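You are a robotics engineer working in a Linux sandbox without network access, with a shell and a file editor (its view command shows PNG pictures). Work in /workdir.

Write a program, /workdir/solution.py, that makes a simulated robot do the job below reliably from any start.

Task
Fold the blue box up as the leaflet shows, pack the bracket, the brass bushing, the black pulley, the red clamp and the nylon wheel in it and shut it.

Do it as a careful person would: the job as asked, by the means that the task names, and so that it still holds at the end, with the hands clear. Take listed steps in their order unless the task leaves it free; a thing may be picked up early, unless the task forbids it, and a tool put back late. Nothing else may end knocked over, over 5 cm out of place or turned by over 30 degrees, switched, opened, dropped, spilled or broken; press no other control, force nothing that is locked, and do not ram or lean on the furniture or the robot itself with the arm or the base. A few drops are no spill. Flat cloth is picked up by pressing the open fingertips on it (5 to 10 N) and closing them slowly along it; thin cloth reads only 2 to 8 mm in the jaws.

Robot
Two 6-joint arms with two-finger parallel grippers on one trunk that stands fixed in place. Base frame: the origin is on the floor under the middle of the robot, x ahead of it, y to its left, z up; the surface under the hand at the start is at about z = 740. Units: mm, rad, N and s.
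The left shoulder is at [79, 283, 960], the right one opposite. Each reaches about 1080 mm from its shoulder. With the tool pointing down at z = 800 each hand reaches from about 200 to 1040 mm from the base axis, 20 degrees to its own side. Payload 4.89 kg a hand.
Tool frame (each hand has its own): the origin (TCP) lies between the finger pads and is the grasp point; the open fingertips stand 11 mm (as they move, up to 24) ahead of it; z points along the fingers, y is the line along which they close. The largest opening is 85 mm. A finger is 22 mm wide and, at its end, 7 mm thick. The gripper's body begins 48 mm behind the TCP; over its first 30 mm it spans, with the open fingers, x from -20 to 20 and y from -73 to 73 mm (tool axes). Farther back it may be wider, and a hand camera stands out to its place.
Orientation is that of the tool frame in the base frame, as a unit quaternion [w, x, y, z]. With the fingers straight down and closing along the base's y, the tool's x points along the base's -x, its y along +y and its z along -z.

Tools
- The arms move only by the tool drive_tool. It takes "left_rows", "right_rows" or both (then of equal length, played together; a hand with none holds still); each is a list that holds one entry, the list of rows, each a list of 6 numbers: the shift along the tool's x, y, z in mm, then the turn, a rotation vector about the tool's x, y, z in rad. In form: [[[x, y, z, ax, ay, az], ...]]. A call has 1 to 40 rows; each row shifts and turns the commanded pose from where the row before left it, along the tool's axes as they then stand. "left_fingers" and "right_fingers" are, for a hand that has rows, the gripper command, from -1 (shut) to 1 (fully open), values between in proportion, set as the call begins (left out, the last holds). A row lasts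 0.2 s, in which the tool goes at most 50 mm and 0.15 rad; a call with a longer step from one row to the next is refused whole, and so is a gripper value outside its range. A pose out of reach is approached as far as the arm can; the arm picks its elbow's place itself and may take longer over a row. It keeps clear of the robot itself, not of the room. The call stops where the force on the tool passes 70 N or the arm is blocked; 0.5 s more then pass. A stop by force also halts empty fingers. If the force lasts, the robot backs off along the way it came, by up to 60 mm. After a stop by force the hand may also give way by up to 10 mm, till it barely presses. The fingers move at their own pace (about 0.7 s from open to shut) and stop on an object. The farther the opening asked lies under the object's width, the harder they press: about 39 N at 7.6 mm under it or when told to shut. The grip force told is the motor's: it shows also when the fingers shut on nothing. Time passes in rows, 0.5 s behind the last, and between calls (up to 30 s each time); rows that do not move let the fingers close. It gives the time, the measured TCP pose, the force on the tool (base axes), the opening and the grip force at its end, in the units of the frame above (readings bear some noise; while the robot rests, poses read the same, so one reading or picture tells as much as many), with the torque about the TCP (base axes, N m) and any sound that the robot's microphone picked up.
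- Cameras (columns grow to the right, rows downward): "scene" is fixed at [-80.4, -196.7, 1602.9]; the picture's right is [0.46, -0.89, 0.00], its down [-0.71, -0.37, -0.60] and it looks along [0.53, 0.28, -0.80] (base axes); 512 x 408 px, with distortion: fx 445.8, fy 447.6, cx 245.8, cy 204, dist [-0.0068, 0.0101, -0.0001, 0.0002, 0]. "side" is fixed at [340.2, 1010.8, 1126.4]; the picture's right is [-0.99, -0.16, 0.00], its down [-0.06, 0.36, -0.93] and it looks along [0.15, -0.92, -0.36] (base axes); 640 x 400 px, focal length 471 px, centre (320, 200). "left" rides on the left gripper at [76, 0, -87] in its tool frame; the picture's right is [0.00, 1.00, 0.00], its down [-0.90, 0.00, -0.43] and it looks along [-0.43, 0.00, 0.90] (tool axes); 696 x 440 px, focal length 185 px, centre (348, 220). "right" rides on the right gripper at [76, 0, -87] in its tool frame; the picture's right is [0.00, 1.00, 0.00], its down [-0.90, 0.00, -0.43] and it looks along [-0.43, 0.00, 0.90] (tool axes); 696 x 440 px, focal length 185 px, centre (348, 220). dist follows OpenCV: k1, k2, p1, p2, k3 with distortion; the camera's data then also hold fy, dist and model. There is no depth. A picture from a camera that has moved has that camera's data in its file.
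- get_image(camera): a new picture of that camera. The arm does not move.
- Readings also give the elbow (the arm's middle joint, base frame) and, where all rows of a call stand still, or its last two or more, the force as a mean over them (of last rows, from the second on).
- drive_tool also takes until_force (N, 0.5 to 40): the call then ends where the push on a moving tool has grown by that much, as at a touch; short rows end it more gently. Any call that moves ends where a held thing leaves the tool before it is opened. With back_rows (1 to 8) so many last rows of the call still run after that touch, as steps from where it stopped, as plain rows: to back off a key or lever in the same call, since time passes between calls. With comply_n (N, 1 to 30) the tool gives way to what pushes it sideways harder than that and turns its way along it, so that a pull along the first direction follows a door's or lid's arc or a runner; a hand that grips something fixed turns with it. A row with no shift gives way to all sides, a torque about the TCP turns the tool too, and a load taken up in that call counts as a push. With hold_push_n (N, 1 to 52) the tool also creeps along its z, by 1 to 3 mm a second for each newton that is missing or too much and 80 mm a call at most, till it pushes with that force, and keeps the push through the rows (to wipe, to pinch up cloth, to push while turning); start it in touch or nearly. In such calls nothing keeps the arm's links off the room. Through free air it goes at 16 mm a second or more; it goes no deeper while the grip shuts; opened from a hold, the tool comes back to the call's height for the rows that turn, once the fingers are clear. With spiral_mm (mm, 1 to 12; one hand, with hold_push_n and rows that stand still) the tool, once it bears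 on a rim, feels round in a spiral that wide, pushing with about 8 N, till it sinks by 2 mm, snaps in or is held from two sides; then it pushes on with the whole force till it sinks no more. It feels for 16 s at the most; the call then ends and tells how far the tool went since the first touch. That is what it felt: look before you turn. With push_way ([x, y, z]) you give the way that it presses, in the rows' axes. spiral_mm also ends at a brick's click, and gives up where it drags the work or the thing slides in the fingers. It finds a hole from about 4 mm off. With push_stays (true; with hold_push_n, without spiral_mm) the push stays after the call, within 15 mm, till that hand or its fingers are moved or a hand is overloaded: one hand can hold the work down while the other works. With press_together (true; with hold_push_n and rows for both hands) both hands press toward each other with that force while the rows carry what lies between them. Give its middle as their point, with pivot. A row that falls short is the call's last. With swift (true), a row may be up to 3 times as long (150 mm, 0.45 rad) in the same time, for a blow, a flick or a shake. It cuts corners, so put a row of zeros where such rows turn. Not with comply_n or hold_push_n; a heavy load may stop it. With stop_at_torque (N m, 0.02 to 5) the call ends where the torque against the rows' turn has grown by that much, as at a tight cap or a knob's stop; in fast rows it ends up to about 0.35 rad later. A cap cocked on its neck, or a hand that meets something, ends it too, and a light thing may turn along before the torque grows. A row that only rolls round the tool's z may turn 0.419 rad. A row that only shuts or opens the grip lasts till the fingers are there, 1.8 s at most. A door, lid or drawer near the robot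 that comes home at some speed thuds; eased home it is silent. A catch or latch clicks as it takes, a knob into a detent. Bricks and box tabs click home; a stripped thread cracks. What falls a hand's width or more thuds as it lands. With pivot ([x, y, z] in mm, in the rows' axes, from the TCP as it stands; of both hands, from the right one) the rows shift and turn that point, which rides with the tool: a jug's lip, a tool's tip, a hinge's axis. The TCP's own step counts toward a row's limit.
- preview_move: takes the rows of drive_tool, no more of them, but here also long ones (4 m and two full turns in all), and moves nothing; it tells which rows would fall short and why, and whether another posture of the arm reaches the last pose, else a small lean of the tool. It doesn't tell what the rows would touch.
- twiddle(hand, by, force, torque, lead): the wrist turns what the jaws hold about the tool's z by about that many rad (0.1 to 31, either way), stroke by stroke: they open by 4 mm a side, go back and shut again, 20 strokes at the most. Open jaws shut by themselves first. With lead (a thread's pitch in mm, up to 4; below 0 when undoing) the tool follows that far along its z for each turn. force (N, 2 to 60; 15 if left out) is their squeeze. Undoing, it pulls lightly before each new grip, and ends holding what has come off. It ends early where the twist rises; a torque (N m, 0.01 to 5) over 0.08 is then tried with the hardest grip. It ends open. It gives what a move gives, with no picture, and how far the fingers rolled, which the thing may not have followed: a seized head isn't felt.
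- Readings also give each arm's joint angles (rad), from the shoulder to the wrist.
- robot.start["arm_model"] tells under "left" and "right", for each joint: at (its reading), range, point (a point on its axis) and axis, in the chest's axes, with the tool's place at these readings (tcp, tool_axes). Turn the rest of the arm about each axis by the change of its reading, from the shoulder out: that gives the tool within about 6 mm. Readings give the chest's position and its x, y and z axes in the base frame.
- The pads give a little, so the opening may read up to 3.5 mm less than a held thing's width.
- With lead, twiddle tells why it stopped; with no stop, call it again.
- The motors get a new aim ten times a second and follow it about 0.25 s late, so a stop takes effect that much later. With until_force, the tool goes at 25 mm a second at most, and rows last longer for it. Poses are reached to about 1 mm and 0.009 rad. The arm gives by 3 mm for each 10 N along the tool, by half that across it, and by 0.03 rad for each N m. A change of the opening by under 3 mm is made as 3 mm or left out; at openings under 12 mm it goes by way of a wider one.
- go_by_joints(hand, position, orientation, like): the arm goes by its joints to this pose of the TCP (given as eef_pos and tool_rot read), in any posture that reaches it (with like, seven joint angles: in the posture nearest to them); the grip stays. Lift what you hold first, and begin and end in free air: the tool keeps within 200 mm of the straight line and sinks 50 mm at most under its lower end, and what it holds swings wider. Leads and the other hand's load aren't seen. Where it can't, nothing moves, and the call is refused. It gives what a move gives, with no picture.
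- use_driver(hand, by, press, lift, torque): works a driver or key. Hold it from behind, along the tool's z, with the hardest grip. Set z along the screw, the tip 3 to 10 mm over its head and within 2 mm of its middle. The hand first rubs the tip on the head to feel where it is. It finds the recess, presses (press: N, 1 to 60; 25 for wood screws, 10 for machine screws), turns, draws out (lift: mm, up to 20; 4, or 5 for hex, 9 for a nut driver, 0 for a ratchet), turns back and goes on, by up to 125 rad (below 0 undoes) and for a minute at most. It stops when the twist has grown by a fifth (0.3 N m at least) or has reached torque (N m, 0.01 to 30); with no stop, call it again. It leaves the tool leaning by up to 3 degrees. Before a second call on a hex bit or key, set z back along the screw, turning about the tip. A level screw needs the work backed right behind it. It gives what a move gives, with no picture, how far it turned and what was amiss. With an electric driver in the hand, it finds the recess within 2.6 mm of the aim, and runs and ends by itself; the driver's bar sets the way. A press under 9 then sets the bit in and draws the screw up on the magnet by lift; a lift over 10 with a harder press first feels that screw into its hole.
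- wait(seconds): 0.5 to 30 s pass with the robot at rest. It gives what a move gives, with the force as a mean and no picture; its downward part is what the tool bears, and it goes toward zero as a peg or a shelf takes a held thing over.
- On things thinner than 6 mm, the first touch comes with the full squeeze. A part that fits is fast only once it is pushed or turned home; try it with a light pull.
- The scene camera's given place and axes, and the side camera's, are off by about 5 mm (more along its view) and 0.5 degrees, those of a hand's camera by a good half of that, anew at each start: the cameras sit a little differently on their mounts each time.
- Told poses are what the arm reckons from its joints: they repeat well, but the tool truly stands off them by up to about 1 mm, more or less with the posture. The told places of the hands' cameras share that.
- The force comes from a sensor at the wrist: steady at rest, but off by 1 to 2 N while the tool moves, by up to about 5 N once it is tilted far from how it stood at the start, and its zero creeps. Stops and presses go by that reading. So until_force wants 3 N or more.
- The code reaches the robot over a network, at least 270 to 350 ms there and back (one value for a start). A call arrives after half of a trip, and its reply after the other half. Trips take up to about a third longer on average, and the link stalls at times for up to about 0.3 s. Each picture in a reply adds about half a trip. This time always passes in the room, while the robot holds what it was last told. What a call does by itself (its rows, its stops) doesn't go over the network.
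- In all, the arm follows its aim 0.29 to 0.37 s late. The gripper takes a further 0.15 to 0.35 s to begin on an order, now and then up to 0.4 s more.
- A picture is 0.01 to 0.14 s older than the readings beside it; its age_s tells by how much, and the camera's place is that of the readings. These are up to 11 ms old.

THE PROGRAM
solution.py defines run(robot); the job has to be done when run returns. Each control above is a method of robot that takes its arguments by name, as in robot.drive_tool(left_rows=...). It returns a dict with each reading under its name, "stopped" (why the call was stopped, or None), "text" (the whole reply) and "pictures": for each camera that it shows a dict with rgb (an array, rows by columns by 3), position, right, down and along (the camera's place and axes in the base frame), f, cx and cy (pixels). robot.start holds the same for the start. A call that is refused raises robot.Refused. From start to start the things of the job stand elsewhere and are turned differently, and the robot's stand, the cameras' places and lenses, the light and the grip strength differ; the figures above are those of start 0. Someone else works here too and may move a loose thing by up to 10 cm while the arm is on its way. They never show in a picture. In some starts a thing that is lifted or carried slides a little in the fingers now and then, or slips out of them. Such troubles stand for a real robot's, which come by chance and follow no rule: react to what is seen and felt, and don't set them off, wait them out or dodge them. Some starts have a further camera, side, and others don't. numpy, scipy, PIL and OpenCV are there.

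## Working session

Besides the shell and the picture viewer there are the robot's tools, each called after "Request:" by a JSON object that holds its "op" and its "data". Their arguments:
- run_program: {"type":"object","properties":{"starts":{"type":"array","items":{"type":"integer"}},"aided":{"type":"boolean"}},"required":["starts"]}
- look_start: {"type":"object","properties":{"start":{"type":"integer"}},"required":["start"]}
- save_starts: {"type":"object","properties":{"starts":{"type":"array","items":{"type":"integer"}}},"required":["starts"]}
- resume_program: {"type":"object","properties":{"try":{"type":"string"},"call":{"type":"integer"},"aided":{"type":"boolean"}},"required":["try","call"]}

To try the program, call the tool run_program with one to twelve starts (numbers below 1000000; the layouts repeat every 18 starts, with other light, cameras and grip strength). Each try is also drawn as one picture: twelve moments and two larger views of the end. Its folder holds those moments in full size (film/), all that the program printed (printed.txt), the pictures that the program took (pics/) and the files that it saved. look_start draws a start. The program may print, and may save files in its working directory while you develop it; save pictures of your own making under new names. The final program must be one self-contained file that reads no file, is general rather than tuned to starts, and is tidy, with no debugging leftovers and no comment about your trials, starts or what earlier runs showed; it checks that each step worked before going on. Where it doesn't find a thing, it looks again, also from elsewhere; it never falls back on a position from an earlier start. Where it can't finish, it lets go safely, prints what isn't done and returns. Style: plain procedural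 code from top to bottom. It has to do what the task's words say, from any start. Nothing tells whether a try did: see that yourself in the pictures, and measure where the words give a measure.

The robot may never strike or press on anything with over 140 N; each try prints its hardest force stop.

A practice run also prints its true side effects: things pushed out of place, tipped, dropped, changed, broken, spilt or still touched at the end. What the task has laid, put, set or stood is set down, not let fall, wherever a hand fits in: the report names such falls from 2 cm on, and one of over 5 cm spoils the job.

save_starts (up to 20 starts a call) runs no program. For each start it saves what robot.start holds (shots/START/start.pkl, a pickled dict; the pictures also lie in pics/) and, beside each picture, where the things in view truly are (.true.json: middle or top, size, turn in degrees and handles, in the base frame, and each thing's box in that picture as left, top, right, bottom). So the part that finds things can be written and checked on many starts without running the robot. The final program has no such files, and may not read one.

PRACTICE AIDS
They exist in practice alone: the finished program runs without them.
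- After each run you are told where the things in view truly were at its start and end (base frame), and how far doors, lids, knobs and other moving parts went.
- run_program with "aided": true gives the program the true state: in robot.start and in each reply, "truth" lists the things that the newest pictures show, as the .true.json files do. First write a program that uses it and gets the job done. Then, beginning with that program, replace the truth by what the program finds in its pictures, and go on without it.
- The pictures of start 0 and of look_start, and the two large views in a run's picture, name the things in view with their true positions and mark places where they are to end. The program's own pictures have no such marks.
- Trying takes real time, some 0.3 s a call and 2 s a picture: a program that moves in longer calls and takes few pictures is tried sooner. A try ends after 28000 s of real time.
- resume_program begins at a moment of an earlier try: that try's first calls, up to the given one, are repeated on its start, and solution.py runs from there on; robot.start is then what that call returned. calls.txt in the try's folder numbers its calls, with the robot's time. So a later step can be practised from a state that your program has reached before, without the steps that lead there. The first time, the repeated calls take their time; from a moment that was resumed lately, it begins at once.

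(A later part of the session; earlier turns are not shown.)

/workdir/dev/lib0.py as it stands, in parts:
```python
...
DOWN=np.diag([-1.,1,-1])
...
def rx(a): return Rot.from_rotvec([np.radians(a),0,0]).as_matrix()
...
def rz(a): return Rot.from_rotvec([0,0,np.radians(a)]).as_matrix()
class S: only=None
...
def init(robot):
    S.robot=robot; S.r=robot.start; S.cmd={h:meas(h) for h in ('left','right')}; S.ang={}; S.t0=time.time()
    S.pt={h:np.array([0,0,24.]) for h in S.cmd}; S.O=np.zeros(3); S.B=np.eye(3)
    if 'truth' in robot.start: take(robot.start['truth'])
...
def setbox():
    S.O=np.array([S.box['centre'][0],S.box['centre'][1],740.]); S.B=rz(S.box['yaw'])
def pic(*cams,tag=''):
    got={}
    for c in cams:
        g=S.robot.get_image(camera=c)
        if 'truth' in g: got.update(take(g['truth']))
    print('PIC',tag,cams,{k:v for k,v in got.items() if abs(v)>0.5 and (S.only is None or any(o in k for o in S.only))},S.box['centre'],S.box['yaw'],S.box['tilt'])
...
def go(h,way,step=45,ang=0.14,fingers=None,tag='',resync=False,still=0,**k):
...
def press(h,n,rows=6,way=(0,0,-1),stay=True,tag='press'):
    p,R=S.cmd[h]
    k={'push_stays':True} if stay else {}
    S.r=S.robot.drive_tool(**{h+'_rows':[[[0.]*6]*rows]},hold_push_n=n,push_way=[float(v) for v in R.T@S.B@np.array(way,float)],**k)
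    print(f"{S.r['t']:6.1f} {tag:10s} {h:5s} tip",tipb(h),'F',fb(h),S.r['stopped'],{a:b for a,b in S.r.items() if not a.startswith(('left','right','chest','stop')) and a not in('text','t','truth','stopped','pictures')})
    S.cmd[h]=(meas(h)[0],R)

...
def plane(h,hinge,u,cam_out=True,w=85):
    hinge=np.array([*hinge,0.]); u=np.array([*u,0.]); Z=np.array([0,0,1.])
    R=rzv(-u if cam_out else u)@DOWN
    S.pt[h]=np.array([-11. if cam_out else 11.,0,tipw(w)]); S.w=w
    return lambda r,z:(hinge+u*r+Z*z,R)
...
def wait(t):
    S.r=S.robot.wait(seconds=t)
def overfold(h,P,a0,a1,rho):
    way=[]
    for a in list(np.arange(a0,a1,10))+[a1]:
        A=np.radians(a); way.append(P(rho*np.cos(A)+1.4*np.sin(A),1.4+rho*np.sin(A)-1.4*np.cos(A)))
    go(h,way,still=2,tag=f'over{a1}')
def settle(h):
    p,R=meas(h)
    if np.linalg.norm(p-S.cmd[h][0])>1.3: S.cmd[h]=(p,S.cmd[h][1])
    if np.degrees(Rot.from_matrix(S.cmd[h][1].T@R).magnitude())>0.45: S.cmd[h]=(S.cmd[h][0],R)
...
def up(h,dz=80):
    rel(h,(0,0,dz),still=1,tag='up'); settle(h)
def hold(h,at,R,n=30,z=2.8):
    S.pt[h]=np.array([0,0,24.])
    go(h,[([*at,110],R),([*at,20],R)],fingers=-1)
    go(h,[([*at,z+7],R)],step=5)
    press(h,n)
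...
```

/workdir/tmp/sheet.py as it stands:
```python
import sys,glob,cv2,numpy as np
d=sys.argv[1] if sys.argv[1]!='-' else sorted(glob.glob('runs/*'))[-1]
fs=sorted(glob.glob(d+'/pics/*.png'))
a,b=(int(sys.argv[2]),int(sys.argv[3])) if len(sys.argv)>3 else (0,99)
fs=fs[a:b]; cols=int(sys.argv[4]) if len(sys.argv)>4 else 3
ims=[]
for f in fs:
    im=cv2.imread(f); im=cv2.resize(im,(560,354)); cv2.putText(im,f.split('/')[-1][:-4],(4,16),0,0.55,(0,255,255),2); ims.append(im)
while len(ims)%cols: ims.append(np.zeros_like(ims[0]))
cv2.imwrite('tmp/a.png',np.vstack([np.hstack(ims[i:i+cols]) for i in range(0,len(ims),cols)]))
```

```bash
cd /workdir && cat $(ls -d runs/* | tail -1)/printed.txt | cut -c1-260
```

```text
PIC  ('left',) {'front wall': 89.4, 'wall top': 88.8, 'left side': 90.2, 'right side': 89.1, 'lid flap': 99.6, 'left back ear': 93.7, 'right back ear': 91.3, 'right lid wing': 85.1} [481.0, 54.0, 741.0] 1.0 0
{'name': 'blue box', 'centre': [481.0, 54.0, 741.0], 'size': [183.0, 173.0, 3.0], 'yaw': 1.0, 'tilt': 0, 'foot_top_z': [740.0, 743.0]}
 366.6            left  tip [-89.7 250.7  70.7] err [-0.7  0.2  0.1] rot [-0.3 -0.1  0.2] F [ 3.5 -0.8 -1.6] w 34.0  
PIC  ('left',) {'left lid wing': 76.8, 'left side': 90.2, 'right side': 89.1, 'lid flap': 99.6} [481.0, 54.0, 741.0] 1.0 0
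 368.5            left  tip [-89.5 204.8  32.6] err [-0.5  0.3  0.6] rot [-0.2 -0.2  0.3] F [ 3.7 -0.4 -1.4] w 34.0  
 370.9            left  tip [-88.2 204.7  32.7] err [0.8 0.2 0.7] rot [ 0.4 -0.1  0.5] F [ 6.5 -1.4 -1.7] w 2.8  
PIC  ('left',) {'left lid wing': 89.3, 'left side': 90.2, 'lid': -0.7, 'right side': 89.1} [481.0, 55.0, 741.0] 1.0 0
 374.6            left  tip [-89.3 139.4 110.9] err [-0.3  0.5 -0.6] rot [ 0.4 -0.4  0.2] F [ 2.9  2.5 -2.9] w 2.8  
PIC  ('left', 'scene') {'left lid wing': 89.1, 'left side': 90.2, 'lid': 1.2, 'right side': 89.1, 'left back ear': 93.7, 'right back ear': 91.3, 'back wall': 49.1} [480.0, 55.0, 741.0] 1.0 0
 378.3            left  tip [-89.2  56.  119.2] err [-0.2  0.1 -0.2] rot [ 0.3 -0.6  0.4] F [-0.   5.  -1.5] w 2.8  
PIC  ('left', 'scene') {'left lid wing': 88.6, 'left side': 90.2, 'lid': 1.3, 'right side': 89.1, 'left back ear': 93.7, 'back wall': 89.2} [480.0, 55.0, 741.0] 2.0 0
 387.6            left  tip [-90.  129.  115.7] err [-1.  -0.1  0.1] rot [0.5 0.1 0.3] F [1.1 1.5 0.7] w 3.2  
PIC  ('left',) {'left lid wing': 88.9, 'left side': 90.2, 'lid': 0.9, 'right side': 89.1, 'left back ear': 93.7, 'right back ear': 91.3} [481.0, 55.0, 741.0] 2.0 0
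 390.5            left  tip [-89.6 129.  115.5] err [-0.6 -0.1 -0.1] rot [0.5 0.1 0.3] F [ 0.1  0.8 -0.3] w 30.0  
PIC  ('left',) {'left lid wing': 76.8, 'left side': 90.2, 'right side': 89.1, 'left back ear': 93.7, 'right back ear': 91.3} [481.0, 55.0, 741.0] 2.0 0
 392.5            left  tip [-90.  124.1 175.3] err [-1.   0.2 -0.1] rot [0.5 0.1 0.3] F [ 0.1  0.5 -0.5] w 30.0  
PIC  ('left', 'scene') {'left side': 90.2, 'left lid wing': 76.8, 'right side': 89.1, 'left back ear': 93.7, 'right back ear': 91.3, 'back wall': 38.6} [481.0, 55.0, 741.0] 2.0 0
 395.3 up         right tip [-1.3 -9.9 94.5] err [  0.4   0.8 -13. ] rot [0.  0.7 0.1] F [-1.1 -1.2 -1.6] w 0.0  
 397.1            right tip [ -1.4 -91.8  20. ] err [-1.3  0.1 -0.1] rot [-0.1 -0.3  0.2] F [-1.7 -1.4 -1. ] w 0.0  
 399.8            right tip [ -0.6 -91.9  62.6] err [-0.6  0.1 -0.5] rot [ 0.  -0.2  0.1] F [-1.4 -1.8 -2. ] w 0.0  
 402.0 press      right tip [ -0.5 -91.7  29.6] F [-1.1 -1.5 -1.2] None {}
PIC  ('left', 'scene') {'left lid wing': 76.8, 'left back ear': 93.5, 'left side': 90.1, 'right side': 89.3, 'lid flap': 99.6} [481.0, 74.0, 741.0] 1.0 0
 408.7            left  tip [ -0. 290. 279.] err [-0.   0.1 -0.9] rot [ 0.  -0.3  0. ] F [0.3 0.1 0.1] w 0.0  
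PIC  ('left',) {'left side': 90.1, 'right side': 89.3, 'lid flap': 99.6, 'left back ear': 93.5, 'right back ear': 91.1, 'back wall': 37.6} [481.0, 74.0, 741.0] 1.0 0
 412.5            left  tip [ -0.8  86.5 188. ] err [-0.9 -0.1 -1. ] rot [-0.2  0.2 -0.1] F [ 0.8  0.8 -0.4] w 0.0  
PIC  ('left', 'right') {'left side': 90.1, 'right side': 89.3, 'lid': -1.8, 'right lid wing': 85.1, 'left lid wing': 76.8, 'lid flap': 99.9} [482.0, 59.0, 741.0] 1.0 0
 416.1            left  tip [ -1.1 -31.7 120. ] err [-1.1  0.5 -1.1] rot [-0.2  0.2 -0.1] F [0.1 1.  0. ] w 0.0  
PIC  ('left', 'right') {'left side': 90.1, 'right side': 89.3, 'left back ear': 93.4, 'right back ear': 91.0, 'back wall': 29.5, 'lid': -1.8} [482.0, 60.0, 741.0] 1.0 0
 419.2            left  tip [ -1.  -40.6 102.5] err [-1.   0.2 -1.4] rot [-0.2  0.2 -0.1] F [0.6 1.  0.6] w 0.0  
PIC  ('left', 'right') {'left side': 90.1, 'right side': 89.3, 'left back ear': 93.4, 'right back ear': 91.0, 'back wall': 29.5, 'lid': -1.8} [482.0, 60.0, 741.0] 1.0 0
 421.9            left  tip [ -1.3 -45.   91.1] err [-1.4 -0.  -1.5] rot [-0.2  0.2 -0.1] F [0.3 1.1 0.5] w 0.0  
PIC  ('left', 'right') {'left side': 90.1, 'right side': 89.3, 'left back ear': 93.4, 'right back ear': 91.0, 'back wall': 29.5, 'lid': -1.8} [482.0, 60.0, 741.0] 1.0 0
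 424.5            left  tip [ -0.7 -47.4  82.1] err [-0.7  0.2 -1.2] rot [-0.2  0.2 -0.1] F [0.3 0.7 0.1] w 0.0  
PIC  ('left', 'right') {'left side': 90.1, 'right side': 89.3, 'left back ear': 93.4, 'right back ear': 91.0, 'back wall': 29.5, 'lid': -1.8} [482.0, 60.0, 741.0] 1.0 0
 427.0            left  tip [ -1.1 -50.   72.6] err [-1.2 -0.5 -1.3] rot [-0.2  0.2 -0.1] F [0.8 0.6 0.5] w 0.0  
PIC  ('left', 'right') {'left side': 90.1, 'right side': 89.3, 'left back ear': 93.4, 'right back ear': 91.0, 'back wall': 29.5, 'lid': -1.8} [482.0, 60.0, 741.0] 1.0 0
 429.5            left  tip [ -0.5 -50.6  63.2] err [-0.6  0.2 -1.1] rot [-0.2  0.2 -0.1] F [ 0.   0.6 -0.2] w 0.0  
PIC  ('left', 'right') {'left side': 90.1, 'right side': 89.3, 'left back ear': 93.4, 'right back ear': 91.0, 'back wall': 29.5, 'lid': -1.8} [482.0, 60.0, 741.0] 1.0 0
 432.1            left  tip [ -1.3 -51.1  55.9] err [-1.4  0.2 -1.2] rot [-0.2  0.2 -0.1] F [0.3 0.3 0.6] w 0.0  
PIC  ('left', 'right') {'left side': 90.1, 'right side': 89.3, 'left back ear': 93.4, 'right back ear': 91.0, 'back wall': 29.5, 'lid': -1.8} [482.0, 60.0, 741.0] 1.0 0
```

```bash
cd /workdir && grep -n "39[2-5]\.[0-9]" runs/025_start1/calls.txt | cut -c1-160
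sed -i 's/go(h,\[(\[\*at,110\],R),(\[\*at,20\],R)\],fingers=-1)/go(h,[([*at,110],R),([*at,z+17],R)],fingers=-1)/' dev/lib0.py
cat > dev/e20.py <<'EOF'
def run(robot):
    init(robot); pic('left'); setbox(); print(S.box)
    S.only=('back','lid','side')
    h='left'
    up('right',100)
    RH=rx(35)@rz(90)@DOWN
    hold('right',(0,-92),RH,15,z=52+4)
    pic(h,'scene'); setbox()
    R=rz(-90)@DOWN
    S.pt[h]=np.array([11.,0,24])
    go(h,[([-40,200,260],rz(0)@DOWN),([0,310,200],R)],fingers=-1); pic(h)
    def A(a): return ([0,86.5+214*np.cos(np.radians(a)),214*np.sin(np.radians(a))-25],R)
    def B(f,s=138):
        f=np.radians(f); return ([0,86.5-s*np.sin(f)+1.4*np.cos(f),50.9+s*np.cos(f)+1.4*np.sin(f)],R)
    go(h,[([0,305,90],R)]+[A(a) for a in range(35,91,5)],still=1); pic(h,'right')
    go(h,[B(f) for f in range(0,61,10)],still=1); pic(h,'right')
    for f in (68,73,77,81,85,88):
        go(h,[B(f)],step=5,still=1,until_force=15); pic(h,'right')
        if S.r['stopped']: break
EOF
cat dev/lib0.py dev/e20.py > solution.py
```

```text
187:187 392.5 s drive_tool
188:188 392.9 s get_image
189:189 393.4 s get_image
190:190 395.3 s drive_tool
```

Request:
{"op": "resume_program", "data": {"try": "025_start1", "call": 187, "aided": true}}

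```text
start 1: the program ran to its end; ended at 418 s after 18 calls; force stops 1, the hardest at 100 N; side effects: parts box roll is still touched; parts box lid is still touched; picture: runs/026_start1/film.png
truly, at the start (base frame, mm): blue box middle [433.0, 171.0, 741.0], turned 1.0 degrees; bracket middle [318.0, -206.0, 749.0], turned 0.0 degrees; blue box inside top [433.0, 172.0, 743.0], turned 1.0 degrees; brass bushing middle [360.0, -72.0, 750.0], turned 18.0 degrees; black pulley middle [378.0, -138.0, 749.0], turned 129.0 degrees; red clamp middle [445.0, -87.0, 749.0], turned -112.0 degrees; nylon wheel middle [485.0, -194.0, 750.0], turned 177.0 degrees; box leaflet middle [723.0, 253.0, 873.0], turned -78.0 degrees; blue box right side middle [549.0, 173.0, 741.0], turned to 0.0 degrees (shut 90.0, open 0.0); blue box right front ear middle [551.0, 60.0, 741.0], turned to -0.0 degrees (shut 90.0, open 0.0); blue box front wall middle [435.0, 59.0, 741.0], turned to -0.0 degrees (shut 90.0, open 0.0); blue box right back ear middle [547.0, 283.0, 741.0], turned to 0.0 degrees (shut 90.0, open 0.0); blue box wall top middle [435.0, 32.0, 741.0], turned to -0.0 degrees (shut 90.0, open 0.0); blue box inner wall middle [436.0, 4.0, 741.0], turned to 0.0 degrees (shut 90.0, open 0.0); green work shirt middle [535.0, -544.0, 781.0], its own corners (two of the hem, then the upper outer ends) [[399.0, -500.0, 742.0], [535.0, -526.0, 741.0], [449.0, -620.0, 743.0], [465.0, -465.0, 741.0]], the middle of its top edge [674.0, -553.0, 749.0], 13% lying open; blue box back wall middle [431.0, 282.0, 741.0], turned to -0.0 degrees (shut 90.0, open 0.0)
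truly, at the end (base frame, mm): blue box middle [484.0, 52.0, 754.0], turned 1.0 degrees; bracket middle [318.0, -206.0, 749.0], turned 0.0 degrees; brass bushing middle [360.0, -72.0, 750.0], turned 18.0 degrees; black pulley middle [378.0, -138.0, 749.0], turned 129.0 degrees; red clamp middle [445.0, -87.0, 749.0], turned -112.0 degrees; nylon wheel middle [485.0, -194.0, 750.0], turned 177.0 degrees; blue box wall top middle [485.0, -38.0, 791.0], turned to 82.7 degrees (shut 90.0, open 0.0); blue box lid flap middle [485.0, -6.0, 901.0], turned to 99.8 degrees (shut 90.0, open 0.0); blue box front wall middle [485.0, -37.0, 766.0], turned to 89.5 degrees (shut 90.0, open 0.0); blue box inner wall middle [485.0, -31.0, 768.0], turned to 96.4 degrees (shut 90.0, open 0.0); blue box lid middle [483.0, 67.0, 867.0], turned to 41.2 degrees (shut 90.0, open 0.0); blue box right lid wing middle [572.0, 54.0, 854.0], turned to 85.1 degrees (shut 90.0, open 0.0); blue box left lid wing middle [391.0, 51.0, 855.0], turned to 73.4 degrees (shut 90.0, open 0.0); blue box right side middle [576.0, 50.0, 778.0], turned to 89.1 degrees (shut 90.0, open 0.0); blue box left side middle [392.0, 47.0, 778.0], turned to 88.7 degrees (shut 90.0, open 0.0); blue box back wall middle [482.0, 134.0, 791.0], turned to 91.0 degrees (shut 90.0, open 0.0)
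truly, parts that move: blue box right side turns from 90 (shut) to 0 (open) degrees: 0 at the start, 0 to 89.2 on the way, 89.1 at the end; blue box right front ear turns from 90 (shut) to 0 (open) degrees: -0 at the start, -0 to -0 on the way, -0 at the end; blue box front wall turns from 90 (shut) to 0 (open) degrees: -0 at the start, -0 to 90.5 on the way, 89.5 at the end; blue box right back ear turns from 90 (shut) to 0 (open) degrees: 0 at the start, 0 to 91.3 on the way, 91.3 at the end; blue box wall top turns from 90 (shut) to 0 (open) degrees: -0 at the start, -0 to 88.8 on the way, 82.7 at the end; blue box inner wall turns from 90 (shut) to 0 (open) degrees: 0 at the start, 0 to 96.4 on the way, 96.4 at the end; blue box back wall turns from 90 (shut) to 0 (open) degrees: -0 at the start, -0 to 91 on the way, 91 at the end; blue box left side turns from 90 (shut) to 0 (open) degrees: 90.2 at the start, 88.6 to 90.2 on the way, 88.7 at the end
PIC  ('left',) {'inner wall': 90.4, 'front wall': 89.4, 'wall top': 88.8, 'left side': 90.2, 'left lid wing': 76.8, 'right side': 89.1, 'left back ear': 93.7, 'right back ear': 91.3, 'back wall': 38.6} [481.0, 55.0, 741.0] 2.0 0
{'name': 'blue box', 'centre': [481.0, 55.0, 741.0], 'size': [183.0, 173.0, 3.0], 'yaw': 2.0, 'tilt': 0, 'foot_top_z': [740.0, 743.0]}
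 394.8 up         right tip [ -2.  -10.1  94.6] err [ -0.4   1.2 -13.1] rot [-0.2  0.8  0.3] F [-0.9 -1.3 -1.6] w 0.0  
 396.4            right tip [  0.6 -92.3  73.5] err [ 0.5 -0.3  0.4] rot [ 0.2 -0.1  0.2] F [-1.5 -1.1 -1.3] w 0.0  
 397.8            right tip [  0.5 -92.3  63.3] err [ 0.4 -0.3  0.3] rot [0.2 0.  0.1] F [-1.5 -1.  -0.9] w 0.0  
 399.9 press      right tip [  0.8 -93.1  46.5] F [-2.4 -3.4 11.5] None {}
PIC  ('left', 'scene') {'left lid wing': 76.8, 'right side': 89.2, 'lid flap': 99.6, 'left side': 90.2, 'left back ear': 93.6} [481.0, 55.0, 741.0] 2.0 0
 406.7            left  tip [  0.5 310.7 199.9] err [ 0.6  0.7 -0.1] rot [0.2 0.2 0.1] F [ 0.4  0.3 -0.1] w 0.0  
PIC  ('left',) {'lid flap': 99.6, 'right side': 89.2, 'left side': 90.1, 'right lid wing': 85.1, 'left lid wing': 76.8, 'right back ear': 91.3} [481.0, 55.0, 741.0] 2.0 0
 411.4            left  tip [  0.5  86.6 187.8] err [ 0.6  0.  -1.2] rot [ 0.2  0.1 -0.1] F [ 0.6  0.9 -0.3] w 0.0  
PIC  ('left', 'right') {'lid flap': 100.2, 'lid': 8.1, 'right lid wing': 85.1, 'left lid wing': 76.8, 'right side': 89.2, 'left side': 90.1, 'back wall': 90.5} [481.0, 53.0, 741.0] 2.0 0
 414.8            left  tip [  2.4 -15.4 168.5] err [ 2.3 17.  47.4] rot [-0.3 -0.2  0.1] F [-2.5  6.1 16.1] w 0.0 stopped in row 8 (left hand): the force on the tool passed its limit at 100 N (the reading 
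PIC  ('left', 'right') {'lid flap': 99.8, 'lid': 41.4, 'right lid wing': 85.1, 'left lid wing': 73.0, 'right side': 89.1, 'left side': 88.6, 'back wall': 91.0} [483.0, 52.0, 752.0] 1.0 7
 417.3            left  tip [  3.2 -17.  169.6] err [ 3.  24.  65.7] rot [-0.4 -0.3  0.1] F [-1.4  2.8  5.7] w 0.0 stopped in row 3 (left hand): the force on the tool changed by as much as was asked; the c 
PIC  ('left', 'right') {'lid flap': 99.8, 'lid': 41.2, 'right lid wing': 85.1, 'left lid wing': 73.4, 'right side': 89.1, 'left side': 88.7, 'back wall': 91.0} [484.0, 52.0, 754.0] 1.0 8
```

```bash
cd /workdir && cat $(ls -d runs/* | tail -1)/printed.txt | cut -c1-260; python tmp/sheet.py - 0 99 5
```

```text
PIC  ('left',) {'inner wall': 90.4, 'front wall': 89.4, 'wall top': 88.8, 'left side': 90.2, 'left lid wing': 76.8, 'right side': 89.1, 'left back ear': 93.7, 'right back ear': 91.3, 'back wall': 38.6} [481.0, 55.0, 741.0] 2.0 0
{'name': 'blue box', 'centre': [481.0, 55.0, 741.0], 'size': [183.0, 173.0, 3.0], 'yaw': 2.0, 'tilt': 0, 'foot_top_z': [740.0, 743.0]}
 394.8 up         right tip [ -2.  -10.1  94.6] err [ -0.4   1.2 -13.1] rot [-0.2  0.8  0.3] F [-0.9 -1.3 -1.6] w 0.0  
 396.4            right tip [  0.6 -92.3  73.5] err [ 0.5 -0.3  0.4] rot [ 0.2 -0.1  0.2] F [-1.5 -1.1 -1.3] w 0.0  
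 397.8            right tip [  0.5 -92.3  63.3] err [ 0.4 -0.3  0.3] rot [0.2 0.  0.1] F [-1.5 -1.  -0.9] w 0.0  
 399.9 press      right tip [  0.8 -93.1  46.5] F [-2.4 -3.4 11.5] None {}
PIC  ('left', 'scene') {'left lid wing': 76.8, 'right side': 89.2, 'lid flap': 99.6, 'left side': 90.2, 'left back ear': 93.6} [481.0, 55.0, 741.0] 2.0 0
 406.7            left  tip [  0.5 310.7 199.9] err [ 0.6  0.7 -0.1] rot [0.2 0.2 0.1] F [ 0.4  0.3 -0.1] w 0.0  
PIC  ('left',) {'lid flap': 99.6, 'right side': 89.2, 'left side': 90.1, 'right lid wing': 85.1, 'left lid wing': 76.8, 'right back ear': 91.3} [481.0, 55.0, 741.0] 2.0 0
 411.4            left  tip [  0.5  86.6 187.8] err [ 0.6  0.  -1.2] rot [ 0.2  0.1 -0.1] F [ 0.6  0.9 -0.3] w 0.0  
PIC  ('left', 'right') {'lid flap': 100.2, 'lid': 8.1, 'right lid wing': 85.1, 'left lid wing': 76.8, 'right side': 89.2, 'left side': 90.1, 'back wall': 90.5} [481.0, 53.0, 741.0] 2.0 0
 414.8            left  tip [  2.4 -15.4 168.5] err [ 2.3 17.  47.4] rot [-0.3 -0.2  0.1] F [-2.5  6.1 16.1] w 0.0 stopped in row 8 (left hand): the force on the tool passed its limit at 100 N (the reading 
PIC  ('left', 'right') {'lid flap': 99.8, 'lid': 41.4, 'right lid wing': 85.1, 'left lid wing': 73.0, 'right side': 89.1, 'left side': 88.6, 'back wall': 91.0} [483.0, 52.0, 752.0] 1.0 7
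 417.3            left  tip [  3.2 -17.  169.6] err [ 3.  24.  65.7] rot [-0.4 -0.3  0.1] F [-1.4  2.8  5.7] w 0.0 stopped in row 3 (left hand): the force on the tool changed by as much as was asked; the c 
PIC  ('left', 'right') {'lid flap': 99.8, 'lid': 41.2, 'right lid wing': 85.1, 'left lid wing': 73.4, 'right side': 89.1, 'left side': 88.7, 'back wall': 91.0} [484.0, 52.0, 754.0] 1.0 8
```

View /workdir/tmp/a.png

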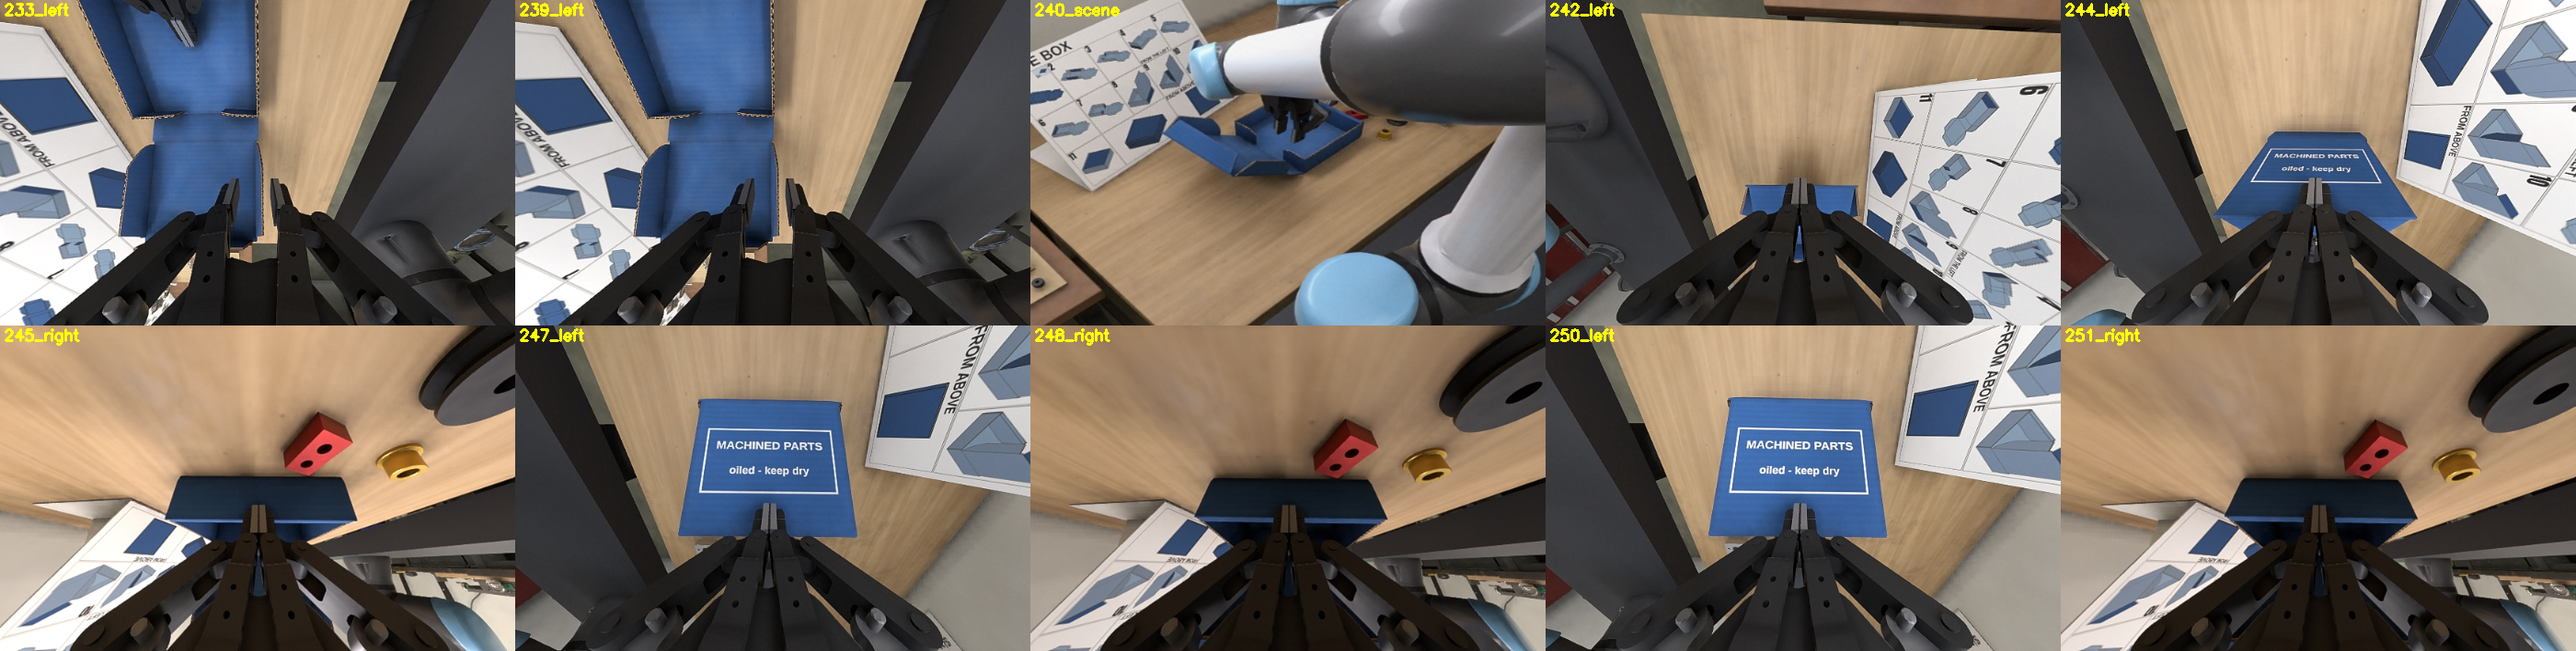

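```bash
cd /workdir && ls runs/026_start1 runs/026_start1/film; tail -12 runs/026_start1/calls.txt
```

```text
runs/026_start1:
calls.txt
film
film.png
pics
printed.txt
solution.py

runs/026_start1/film:
00_358s.png
01_358s.png
02_378s.png
03_378s.png
04_378s.png
05_400s.png
06_400s.png
07_401s.png
08_401s.png
09_401s.png
10_418s.png
11_418s.png
194 400.7 s get_image
195 406.7 s drive_tool
196 407.1 s get_image
197 411.4 s drive_tool
198 411.7 s get_image
199 412.2 s get_image
200 414.8 s drive_tool
201 415.1 s get_image
202 415.7 s get_image
203 417.3 s drive_tool
204 417.6 s get_image
205 418.2 s get_image
```

View /workdir/runs/026_start1/film.png

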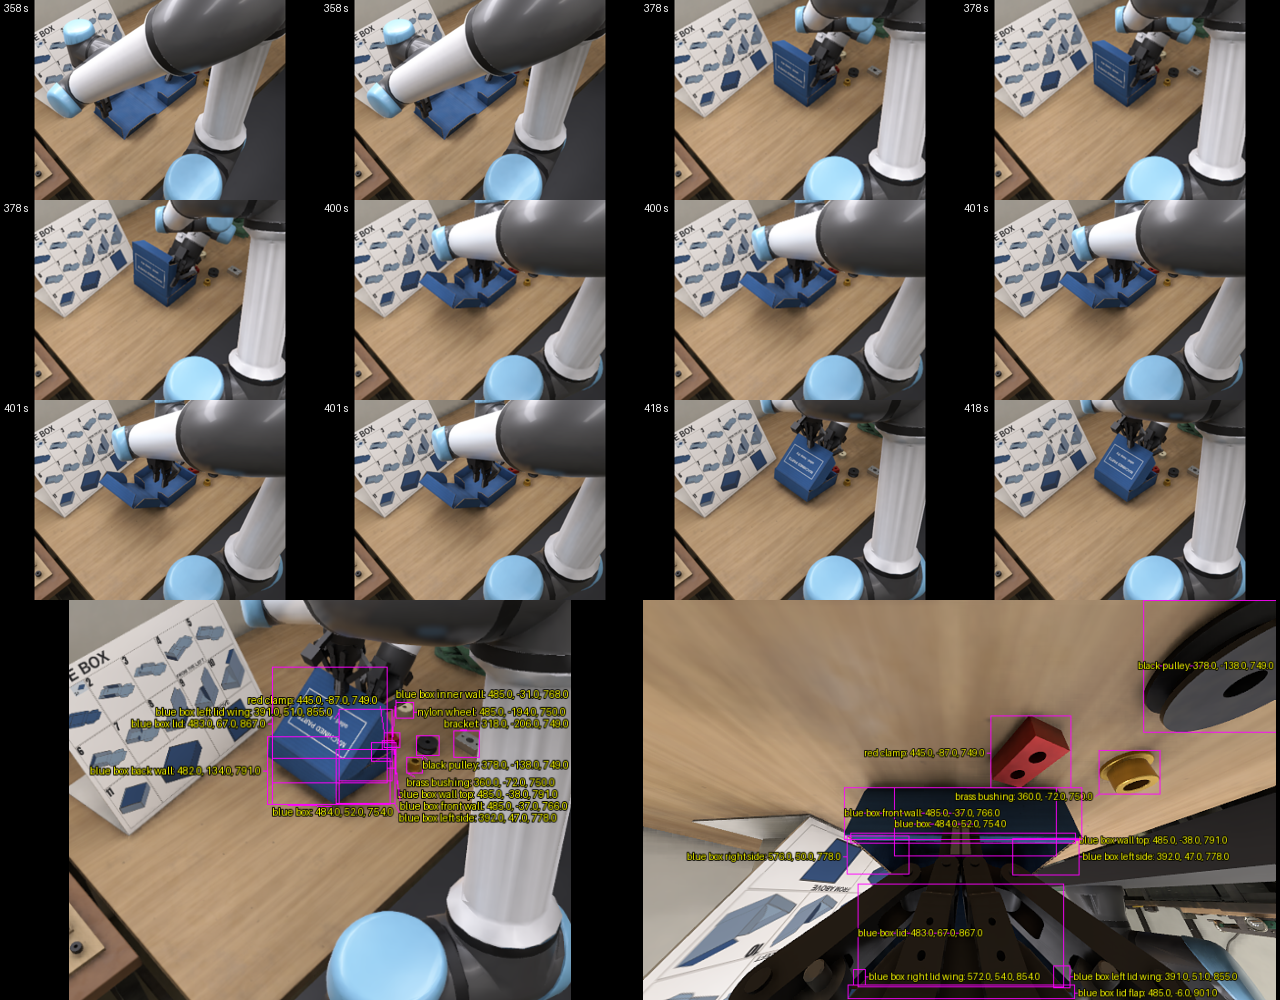

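```bash
cd /workdir && grep -n "30[2-9]\.[0-9]" runs/024_start1/calls.txt | cut -c1-160
cat > dev/e21.py <<'EOF'
def run(robot):
    init(robot); pic('right'); setbox(); print(S.box)
    S.only=('lid',)
    h='right'
    P=plane('right',(87.5,233),(1,0),cam_out=False,w=60)
    for n in (12,18,25):
        press(h,n,rows=8,way=(-0.45,0,-0.89),stay=False); pic(h)
    wait(10)
    settle(h)
    go('right',[P(-10,30),P(20,30),P(20,70)],step=20); pic('right')
    wait(20); pic('right')
    P=plane('right',(87.5,233),(1,0),cam_out=False,w=60)
    go(h,[P(12,70),P(12,32)])
    overfold('right',P,80,158,31); pic('right'); wait(25); pic('right')
    go('right',[P(-10,30),P(20,30),P(20,70)],step=20); pic('right')
EOF
cat dev/lib0.py dev/e21.py > solution.py
```

```text
144:144 302.3 s drive_tool
145:145 302.6 s get_image
146:146 306.6 s wait
147:147 309.4 s drive_tool
148:148 309.8 s get_image
```

Request:
{"op": "resume_program", "data": {"try": "024_start1", "call": 144, "aided": true}}

```text
start 1: the program ran to its end; ended at 381 s after 19 calls; force stops 0; side effects: parts box lid is still touched; picture: runs/027_start1/film.png
truly, at the start (base frame, mm): blue box middle [433.0, 171.0, 741.0], turned 1.0 degrees; bracket middle [318.0, -206.0, 749.0], turned 0.0 degrees; blue box inside top [433.0, 172.0, 743.0], turned 1.0 degrees; brass bushing middle [360.0, -72.0, 750.0], turned 18.0 degrees; black pulley middle [378.0, -138.0, 749.0], turned 129.0 degrees; red clamp middle [445.0, -87.0, 749.0], turned -112.0 degrees; nylon wheel middle [485.0, -194.0, 750.0], turned 177.0 degrees; box leaflet middle [723.0, 253.0, 873.0], turned -78.0 degrees; blue box right side middle [549.0, 173.0, 741.0], turned to 0.0 degrees (shut 90.0, open 0.0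); blue box right front ear middle [551.0, 60.0, 741.0], turned to -0.0 degrees (shut 90.0, open 0.0); blue box front wall middle [435.0, 59.0, 741.0], turned to -0.0 degrees (shut 90.0, open 0.0); blue box right back ear middle [547.0, 283.0, 741.0], turned to 0.0 degrees (shut 90.0, open 0.0); blue box wall top middle [435.0, 32.0, 741.0], turned to -0.0 degrees (shut 90.0, open 0.0); blue box inner wall middle [436.0, 4.0, 741.0], turned to 0.0 degrees (shut 90.0, open 0.0); green work shirt middle [535.0, -544.0, 781.0], its own corners (two of the hem, then the upper outer ends) [[399.0, -500.0, 742.0], [535.0, -526.0, 741.0], [449.0, -620.0, 743.0], [465.0, -465.0, 741.0]], the middle of its top edge [674.0, -553.0, 749.0], 13% lying open; blue box back wall middle [431.0, 282.0, 741.0], turned to -0.0 degrees (shut 90.0, open 0.0)
truly, at the end (base frame, mm): blue box middle [480.0, 54.0, 742.0], turned 1.0 degrees; bracket middle [318.0, -206.0, 749.0], turned 0.0 degrees; blue box inside top [480.0, 56.0, 743.0], turned 1.0 degrees; brass bushing middle [360.0, -72.0, 750.0], turned 18.0 degrees; black pulley middle [378.0, -138.0, 749.0], turned 129.0 degrees; red clamp middle [445.0, -87.0, 749.0], turned -112.0 degrees; nylon wheel middle [485.0, -194.0, 750.0], turned 177.0 degrees; blue box lid middle [477.0, 271.0, 741.0], turned to 0.1 degrees (shut 90.0, open 0.0); blue box left lid wing middle [385.0, 273.0, 760.0], turned to 76.7 degrees (shut 90.0, open 0.0); blue box right lid wing middle [559.0, 275.0, 760.0], turned to 103.5 degrees (shut 90.0, open 0.0); blue box lid flap middle [475.0, 373.0, 741.0], turned to 0.4 degrees (shut 90.0, open 0.0); blue box back wall middle [478.0, 165.0, 741.0], turned to -0.1 degrees (shut 90.0, open 0.0); box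 leaflet middle [741.0, 255.0, 873.0], turned -81.0 degrees; blue box left back ear middle [415.0, 134.0, 766.0], turned to 93.7 degrees (shut 90.0, open 0.0); blue box right back ear middle [543.0, 137.0, 766.0], turned to 91.3 degrees (shut 90.0, open 0.0); blue box right side middle [572.0, 55.0, 766.0], turned to 89.1 degrees (shut 90.0, open 0.0)
truly, parts that move: blue box right side turns from 90 (shut) to 0 (open) degrees: 0 at the start, 0 to 89.2 on the way, 89.1 at the end; blue box right front ear turns from 90 (shut) to 0 (open) degrees: -0 at the start, -0 to -0 on the way, -0 at the end; blue box front wall turns from 90 (shut) to 0 (open) degrees: -0 at the start, -0 to -0 on the way, -0 at the end; blue box right back ear turns from 90 (shut) to 0 (open) degrees: 0 at the start, 0 to 91.4 on the way, 91.3 at the end; blue box wall top turns from 90 (shut) to 0 (open) degrees: -0 at the start, -0 to 88.8 on the way, 88.8 at the end; blue box inner wall turns from 90 (shut) to 0 (open) degrees: 0 at the start, 0 to 0 on the way, 0 at the end; blue box back wall turns from 90 (shut) to 0 (open) degrees: -0 at the start, -0.2 to -0 on the way, -0.1 at the end; blue box lid turns from 90 (shut) to 0 (open) degrees: 0 at the start, 0 to 0.1 on the way, 0.1 at the end
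PIC  ('right',) {'right lid wing': 146.5, 'left lid wing': 76.8, 'right back ear': 91.3, 'left back ear': 93.7, 'right side': 89.2} [480.0, 54.0, 742.0] 1.0 0
{'name': 'blue box', 'centre': [480.0, 54.0, 742.0], 'size': [183.0, 173.0, 3.0], 'yaw': 1.0, 'tilt': 0, 'foot_top_z': [740.0, 743.0]}
 305.4 press      right tip [ 61.2 233.1  18.7] F [ 6.8 -0.6 10. ] None {}
PIC  ('right',) {'right lid wing': 148.5, 'left lid wing': 76.8} [480.0, 54.0, 742.0] 1.0 0
 308.5 press      right tip [ 58.6 232.5  14.1] F [ 9.3 -2.5 13.1] None {}
PIC  ('right',) {'right lid wing': 158.6, 'left lid wing': 76.8} [480.0, 54.0, 742.0] 1.0 0
 311.6 press      right tip [ 55.  231.8   7.4] F [14.  -3.8 18.5] None {}
PIC  ('right',) {'right lid wing': 172.0, 'left lid wing': 76.8} [480.0, 54.0, 742.0] 1.0 0
 325.1            right tip [ 99.1 235.7  61.4] err [-9.7  2.9 -7.9] rot [ 1.2 -3.8  0.7] F [ 0.3 -0.9 -0.5] w 60.4  
PIC  ('right',) {'left lid wing': 76.8, 'right lid wing': 103.5} [480.0, 54.0, 742.0] 1.0 0
PIC  ('right',) {'left lid wing': 76.8, 'right lid wing': 103.4} [480.0, 54.0, 742.0] 1.0 0
 348.4            right tip [ 93.6 234.8  22.9] err [-7.1  2.1 -8.5] rot [ 1.3 -3.7  0.7] F [-0.1 -0.4  0.3] w 60.4  
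 351.6 over158    right tip [ 59.  233.   13.5] err [ 0.1 -0.1 -1.1] rot [0.7 1.3 1.6] F [21.6  1.8 15.4] w 60.8  
PIC  ('right',) {'right lid wing': 159.6, 'left lid wing': 76.8} [480.0, 54.0, 742.0] 1.0 0
PIC  ('right',) {'right lid wing': 160.2, 'left lid wing': 76.7} [480.0, 54.0, 742.0] 1.0 0
 380.6            right tip [ 99.5 235.6  61.8] err [-9.3  2.8 -7.5] rot [ 1.2 -3.8  0.7] F [ 0.6 -1.  -0.5] w 60.4  
PIC  ('right',) {'left lid wing': 76.7, 'right lid wing': 103.5} [480.0, 54.0, 742.0] 1.0 0
```

```bash
cd /workdir && cat $(ls -d runs/* | tail -1)/printed.txt | cut -c1-260; python tmp/sheet.py - 0 99 4
```

```text
PIC  ('right',) {'right lid wing': 146.5, 'left lid wing': 76.8, 'right back ear': 91.3, 'left back ear': 93.7, 'right side': 89.2} [480.0, 54.0, 742.0] 1.0 0
{'name': 'blue box', 'centre': [480.0, 54.0, 742.0], 'size': [183.0, 173.0, 3.0], 'yaw': 1.0, 'tilt': 0, 'foot_top_z': [740.0, 743.0]}
 305.4 press      right tip [ 61.2 233.1  18.7] F [ 6.8 -0.6 10. ] None {}
PIC  ('right',) {'right lid wing': 148.5, 'left lid wing': 76.8} [480.0, 54.0, 742.0] 1.0 0
 308.5 press      right tip [ 58.6 232.5  14.1] F [ 9.3 -2.5 13.1] None {}
PIC  ('right',) {'right lid wing': 158.6, 'left lid wing': 76.8} [480.0, 54.0, 742.0] 1.0 0
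 311.6 press      right tip [ 55.  231.8   7.4] F [14.  -3.8 18.5] None {}
PIC  ('right',) {'right lid wing': 172.0, 'left lid wing': 76.8} [480.0, 54.0, 742.0] 1.0 0
 325.1            right tip [ 99.1 235.7  61.4] err [-9.7  2.9 -7.9] rot [ 1.2 -3.8  0.7] F [ 0.3 -0.9 -0.5] w 60.4  
PIC  ('right',) {'left lid wing': 76.8, 'right lid wing': 103.5} [480.0, 54.0, 742.0] 1.0 0
PIC  ('right',) {'left lid wing': 76.8, 'right lid wing': 103.4} [480.0, 54.0, 742.0] 1.0 0
 348.4            right tip [ 93.6 234.8  22.9] err [-7.1  2.1 -8.5] rot [ 1.3 -3.7  0.7] F [-0.1 -0.4  0.3] w 60.4  
 351.6 over158    right tip [ 59.  233.   13.5] err [ 0.1 -0.1 -1.1] rot [0.7 1.3 1.6] F [21.6  1.8 15.4] w 60.8  
PIC  ('right',) {'right lid wing': 159.6, 'left lid wing': 76.8} [480.0, 54.0, 742.0] 1.0 0
PIC  ('right',) {'right lid wing': 160.2, 'left lid wing': 76.7} [480.0, 54.0, 742.0] 1.0 0
 380.6            right tip [ 99.5 235.6  61.8] err [-9.3  2.8 -7.5] rot [ 1.2 -3.8  0.7] F [ 0.6 -1.  -0.5] w 60.4  
PIC  ('right',) {'left lid wing': 76.7, 'right lid wing': 103.5} [480.0, 54.0, 742.0] 1.0 0
```

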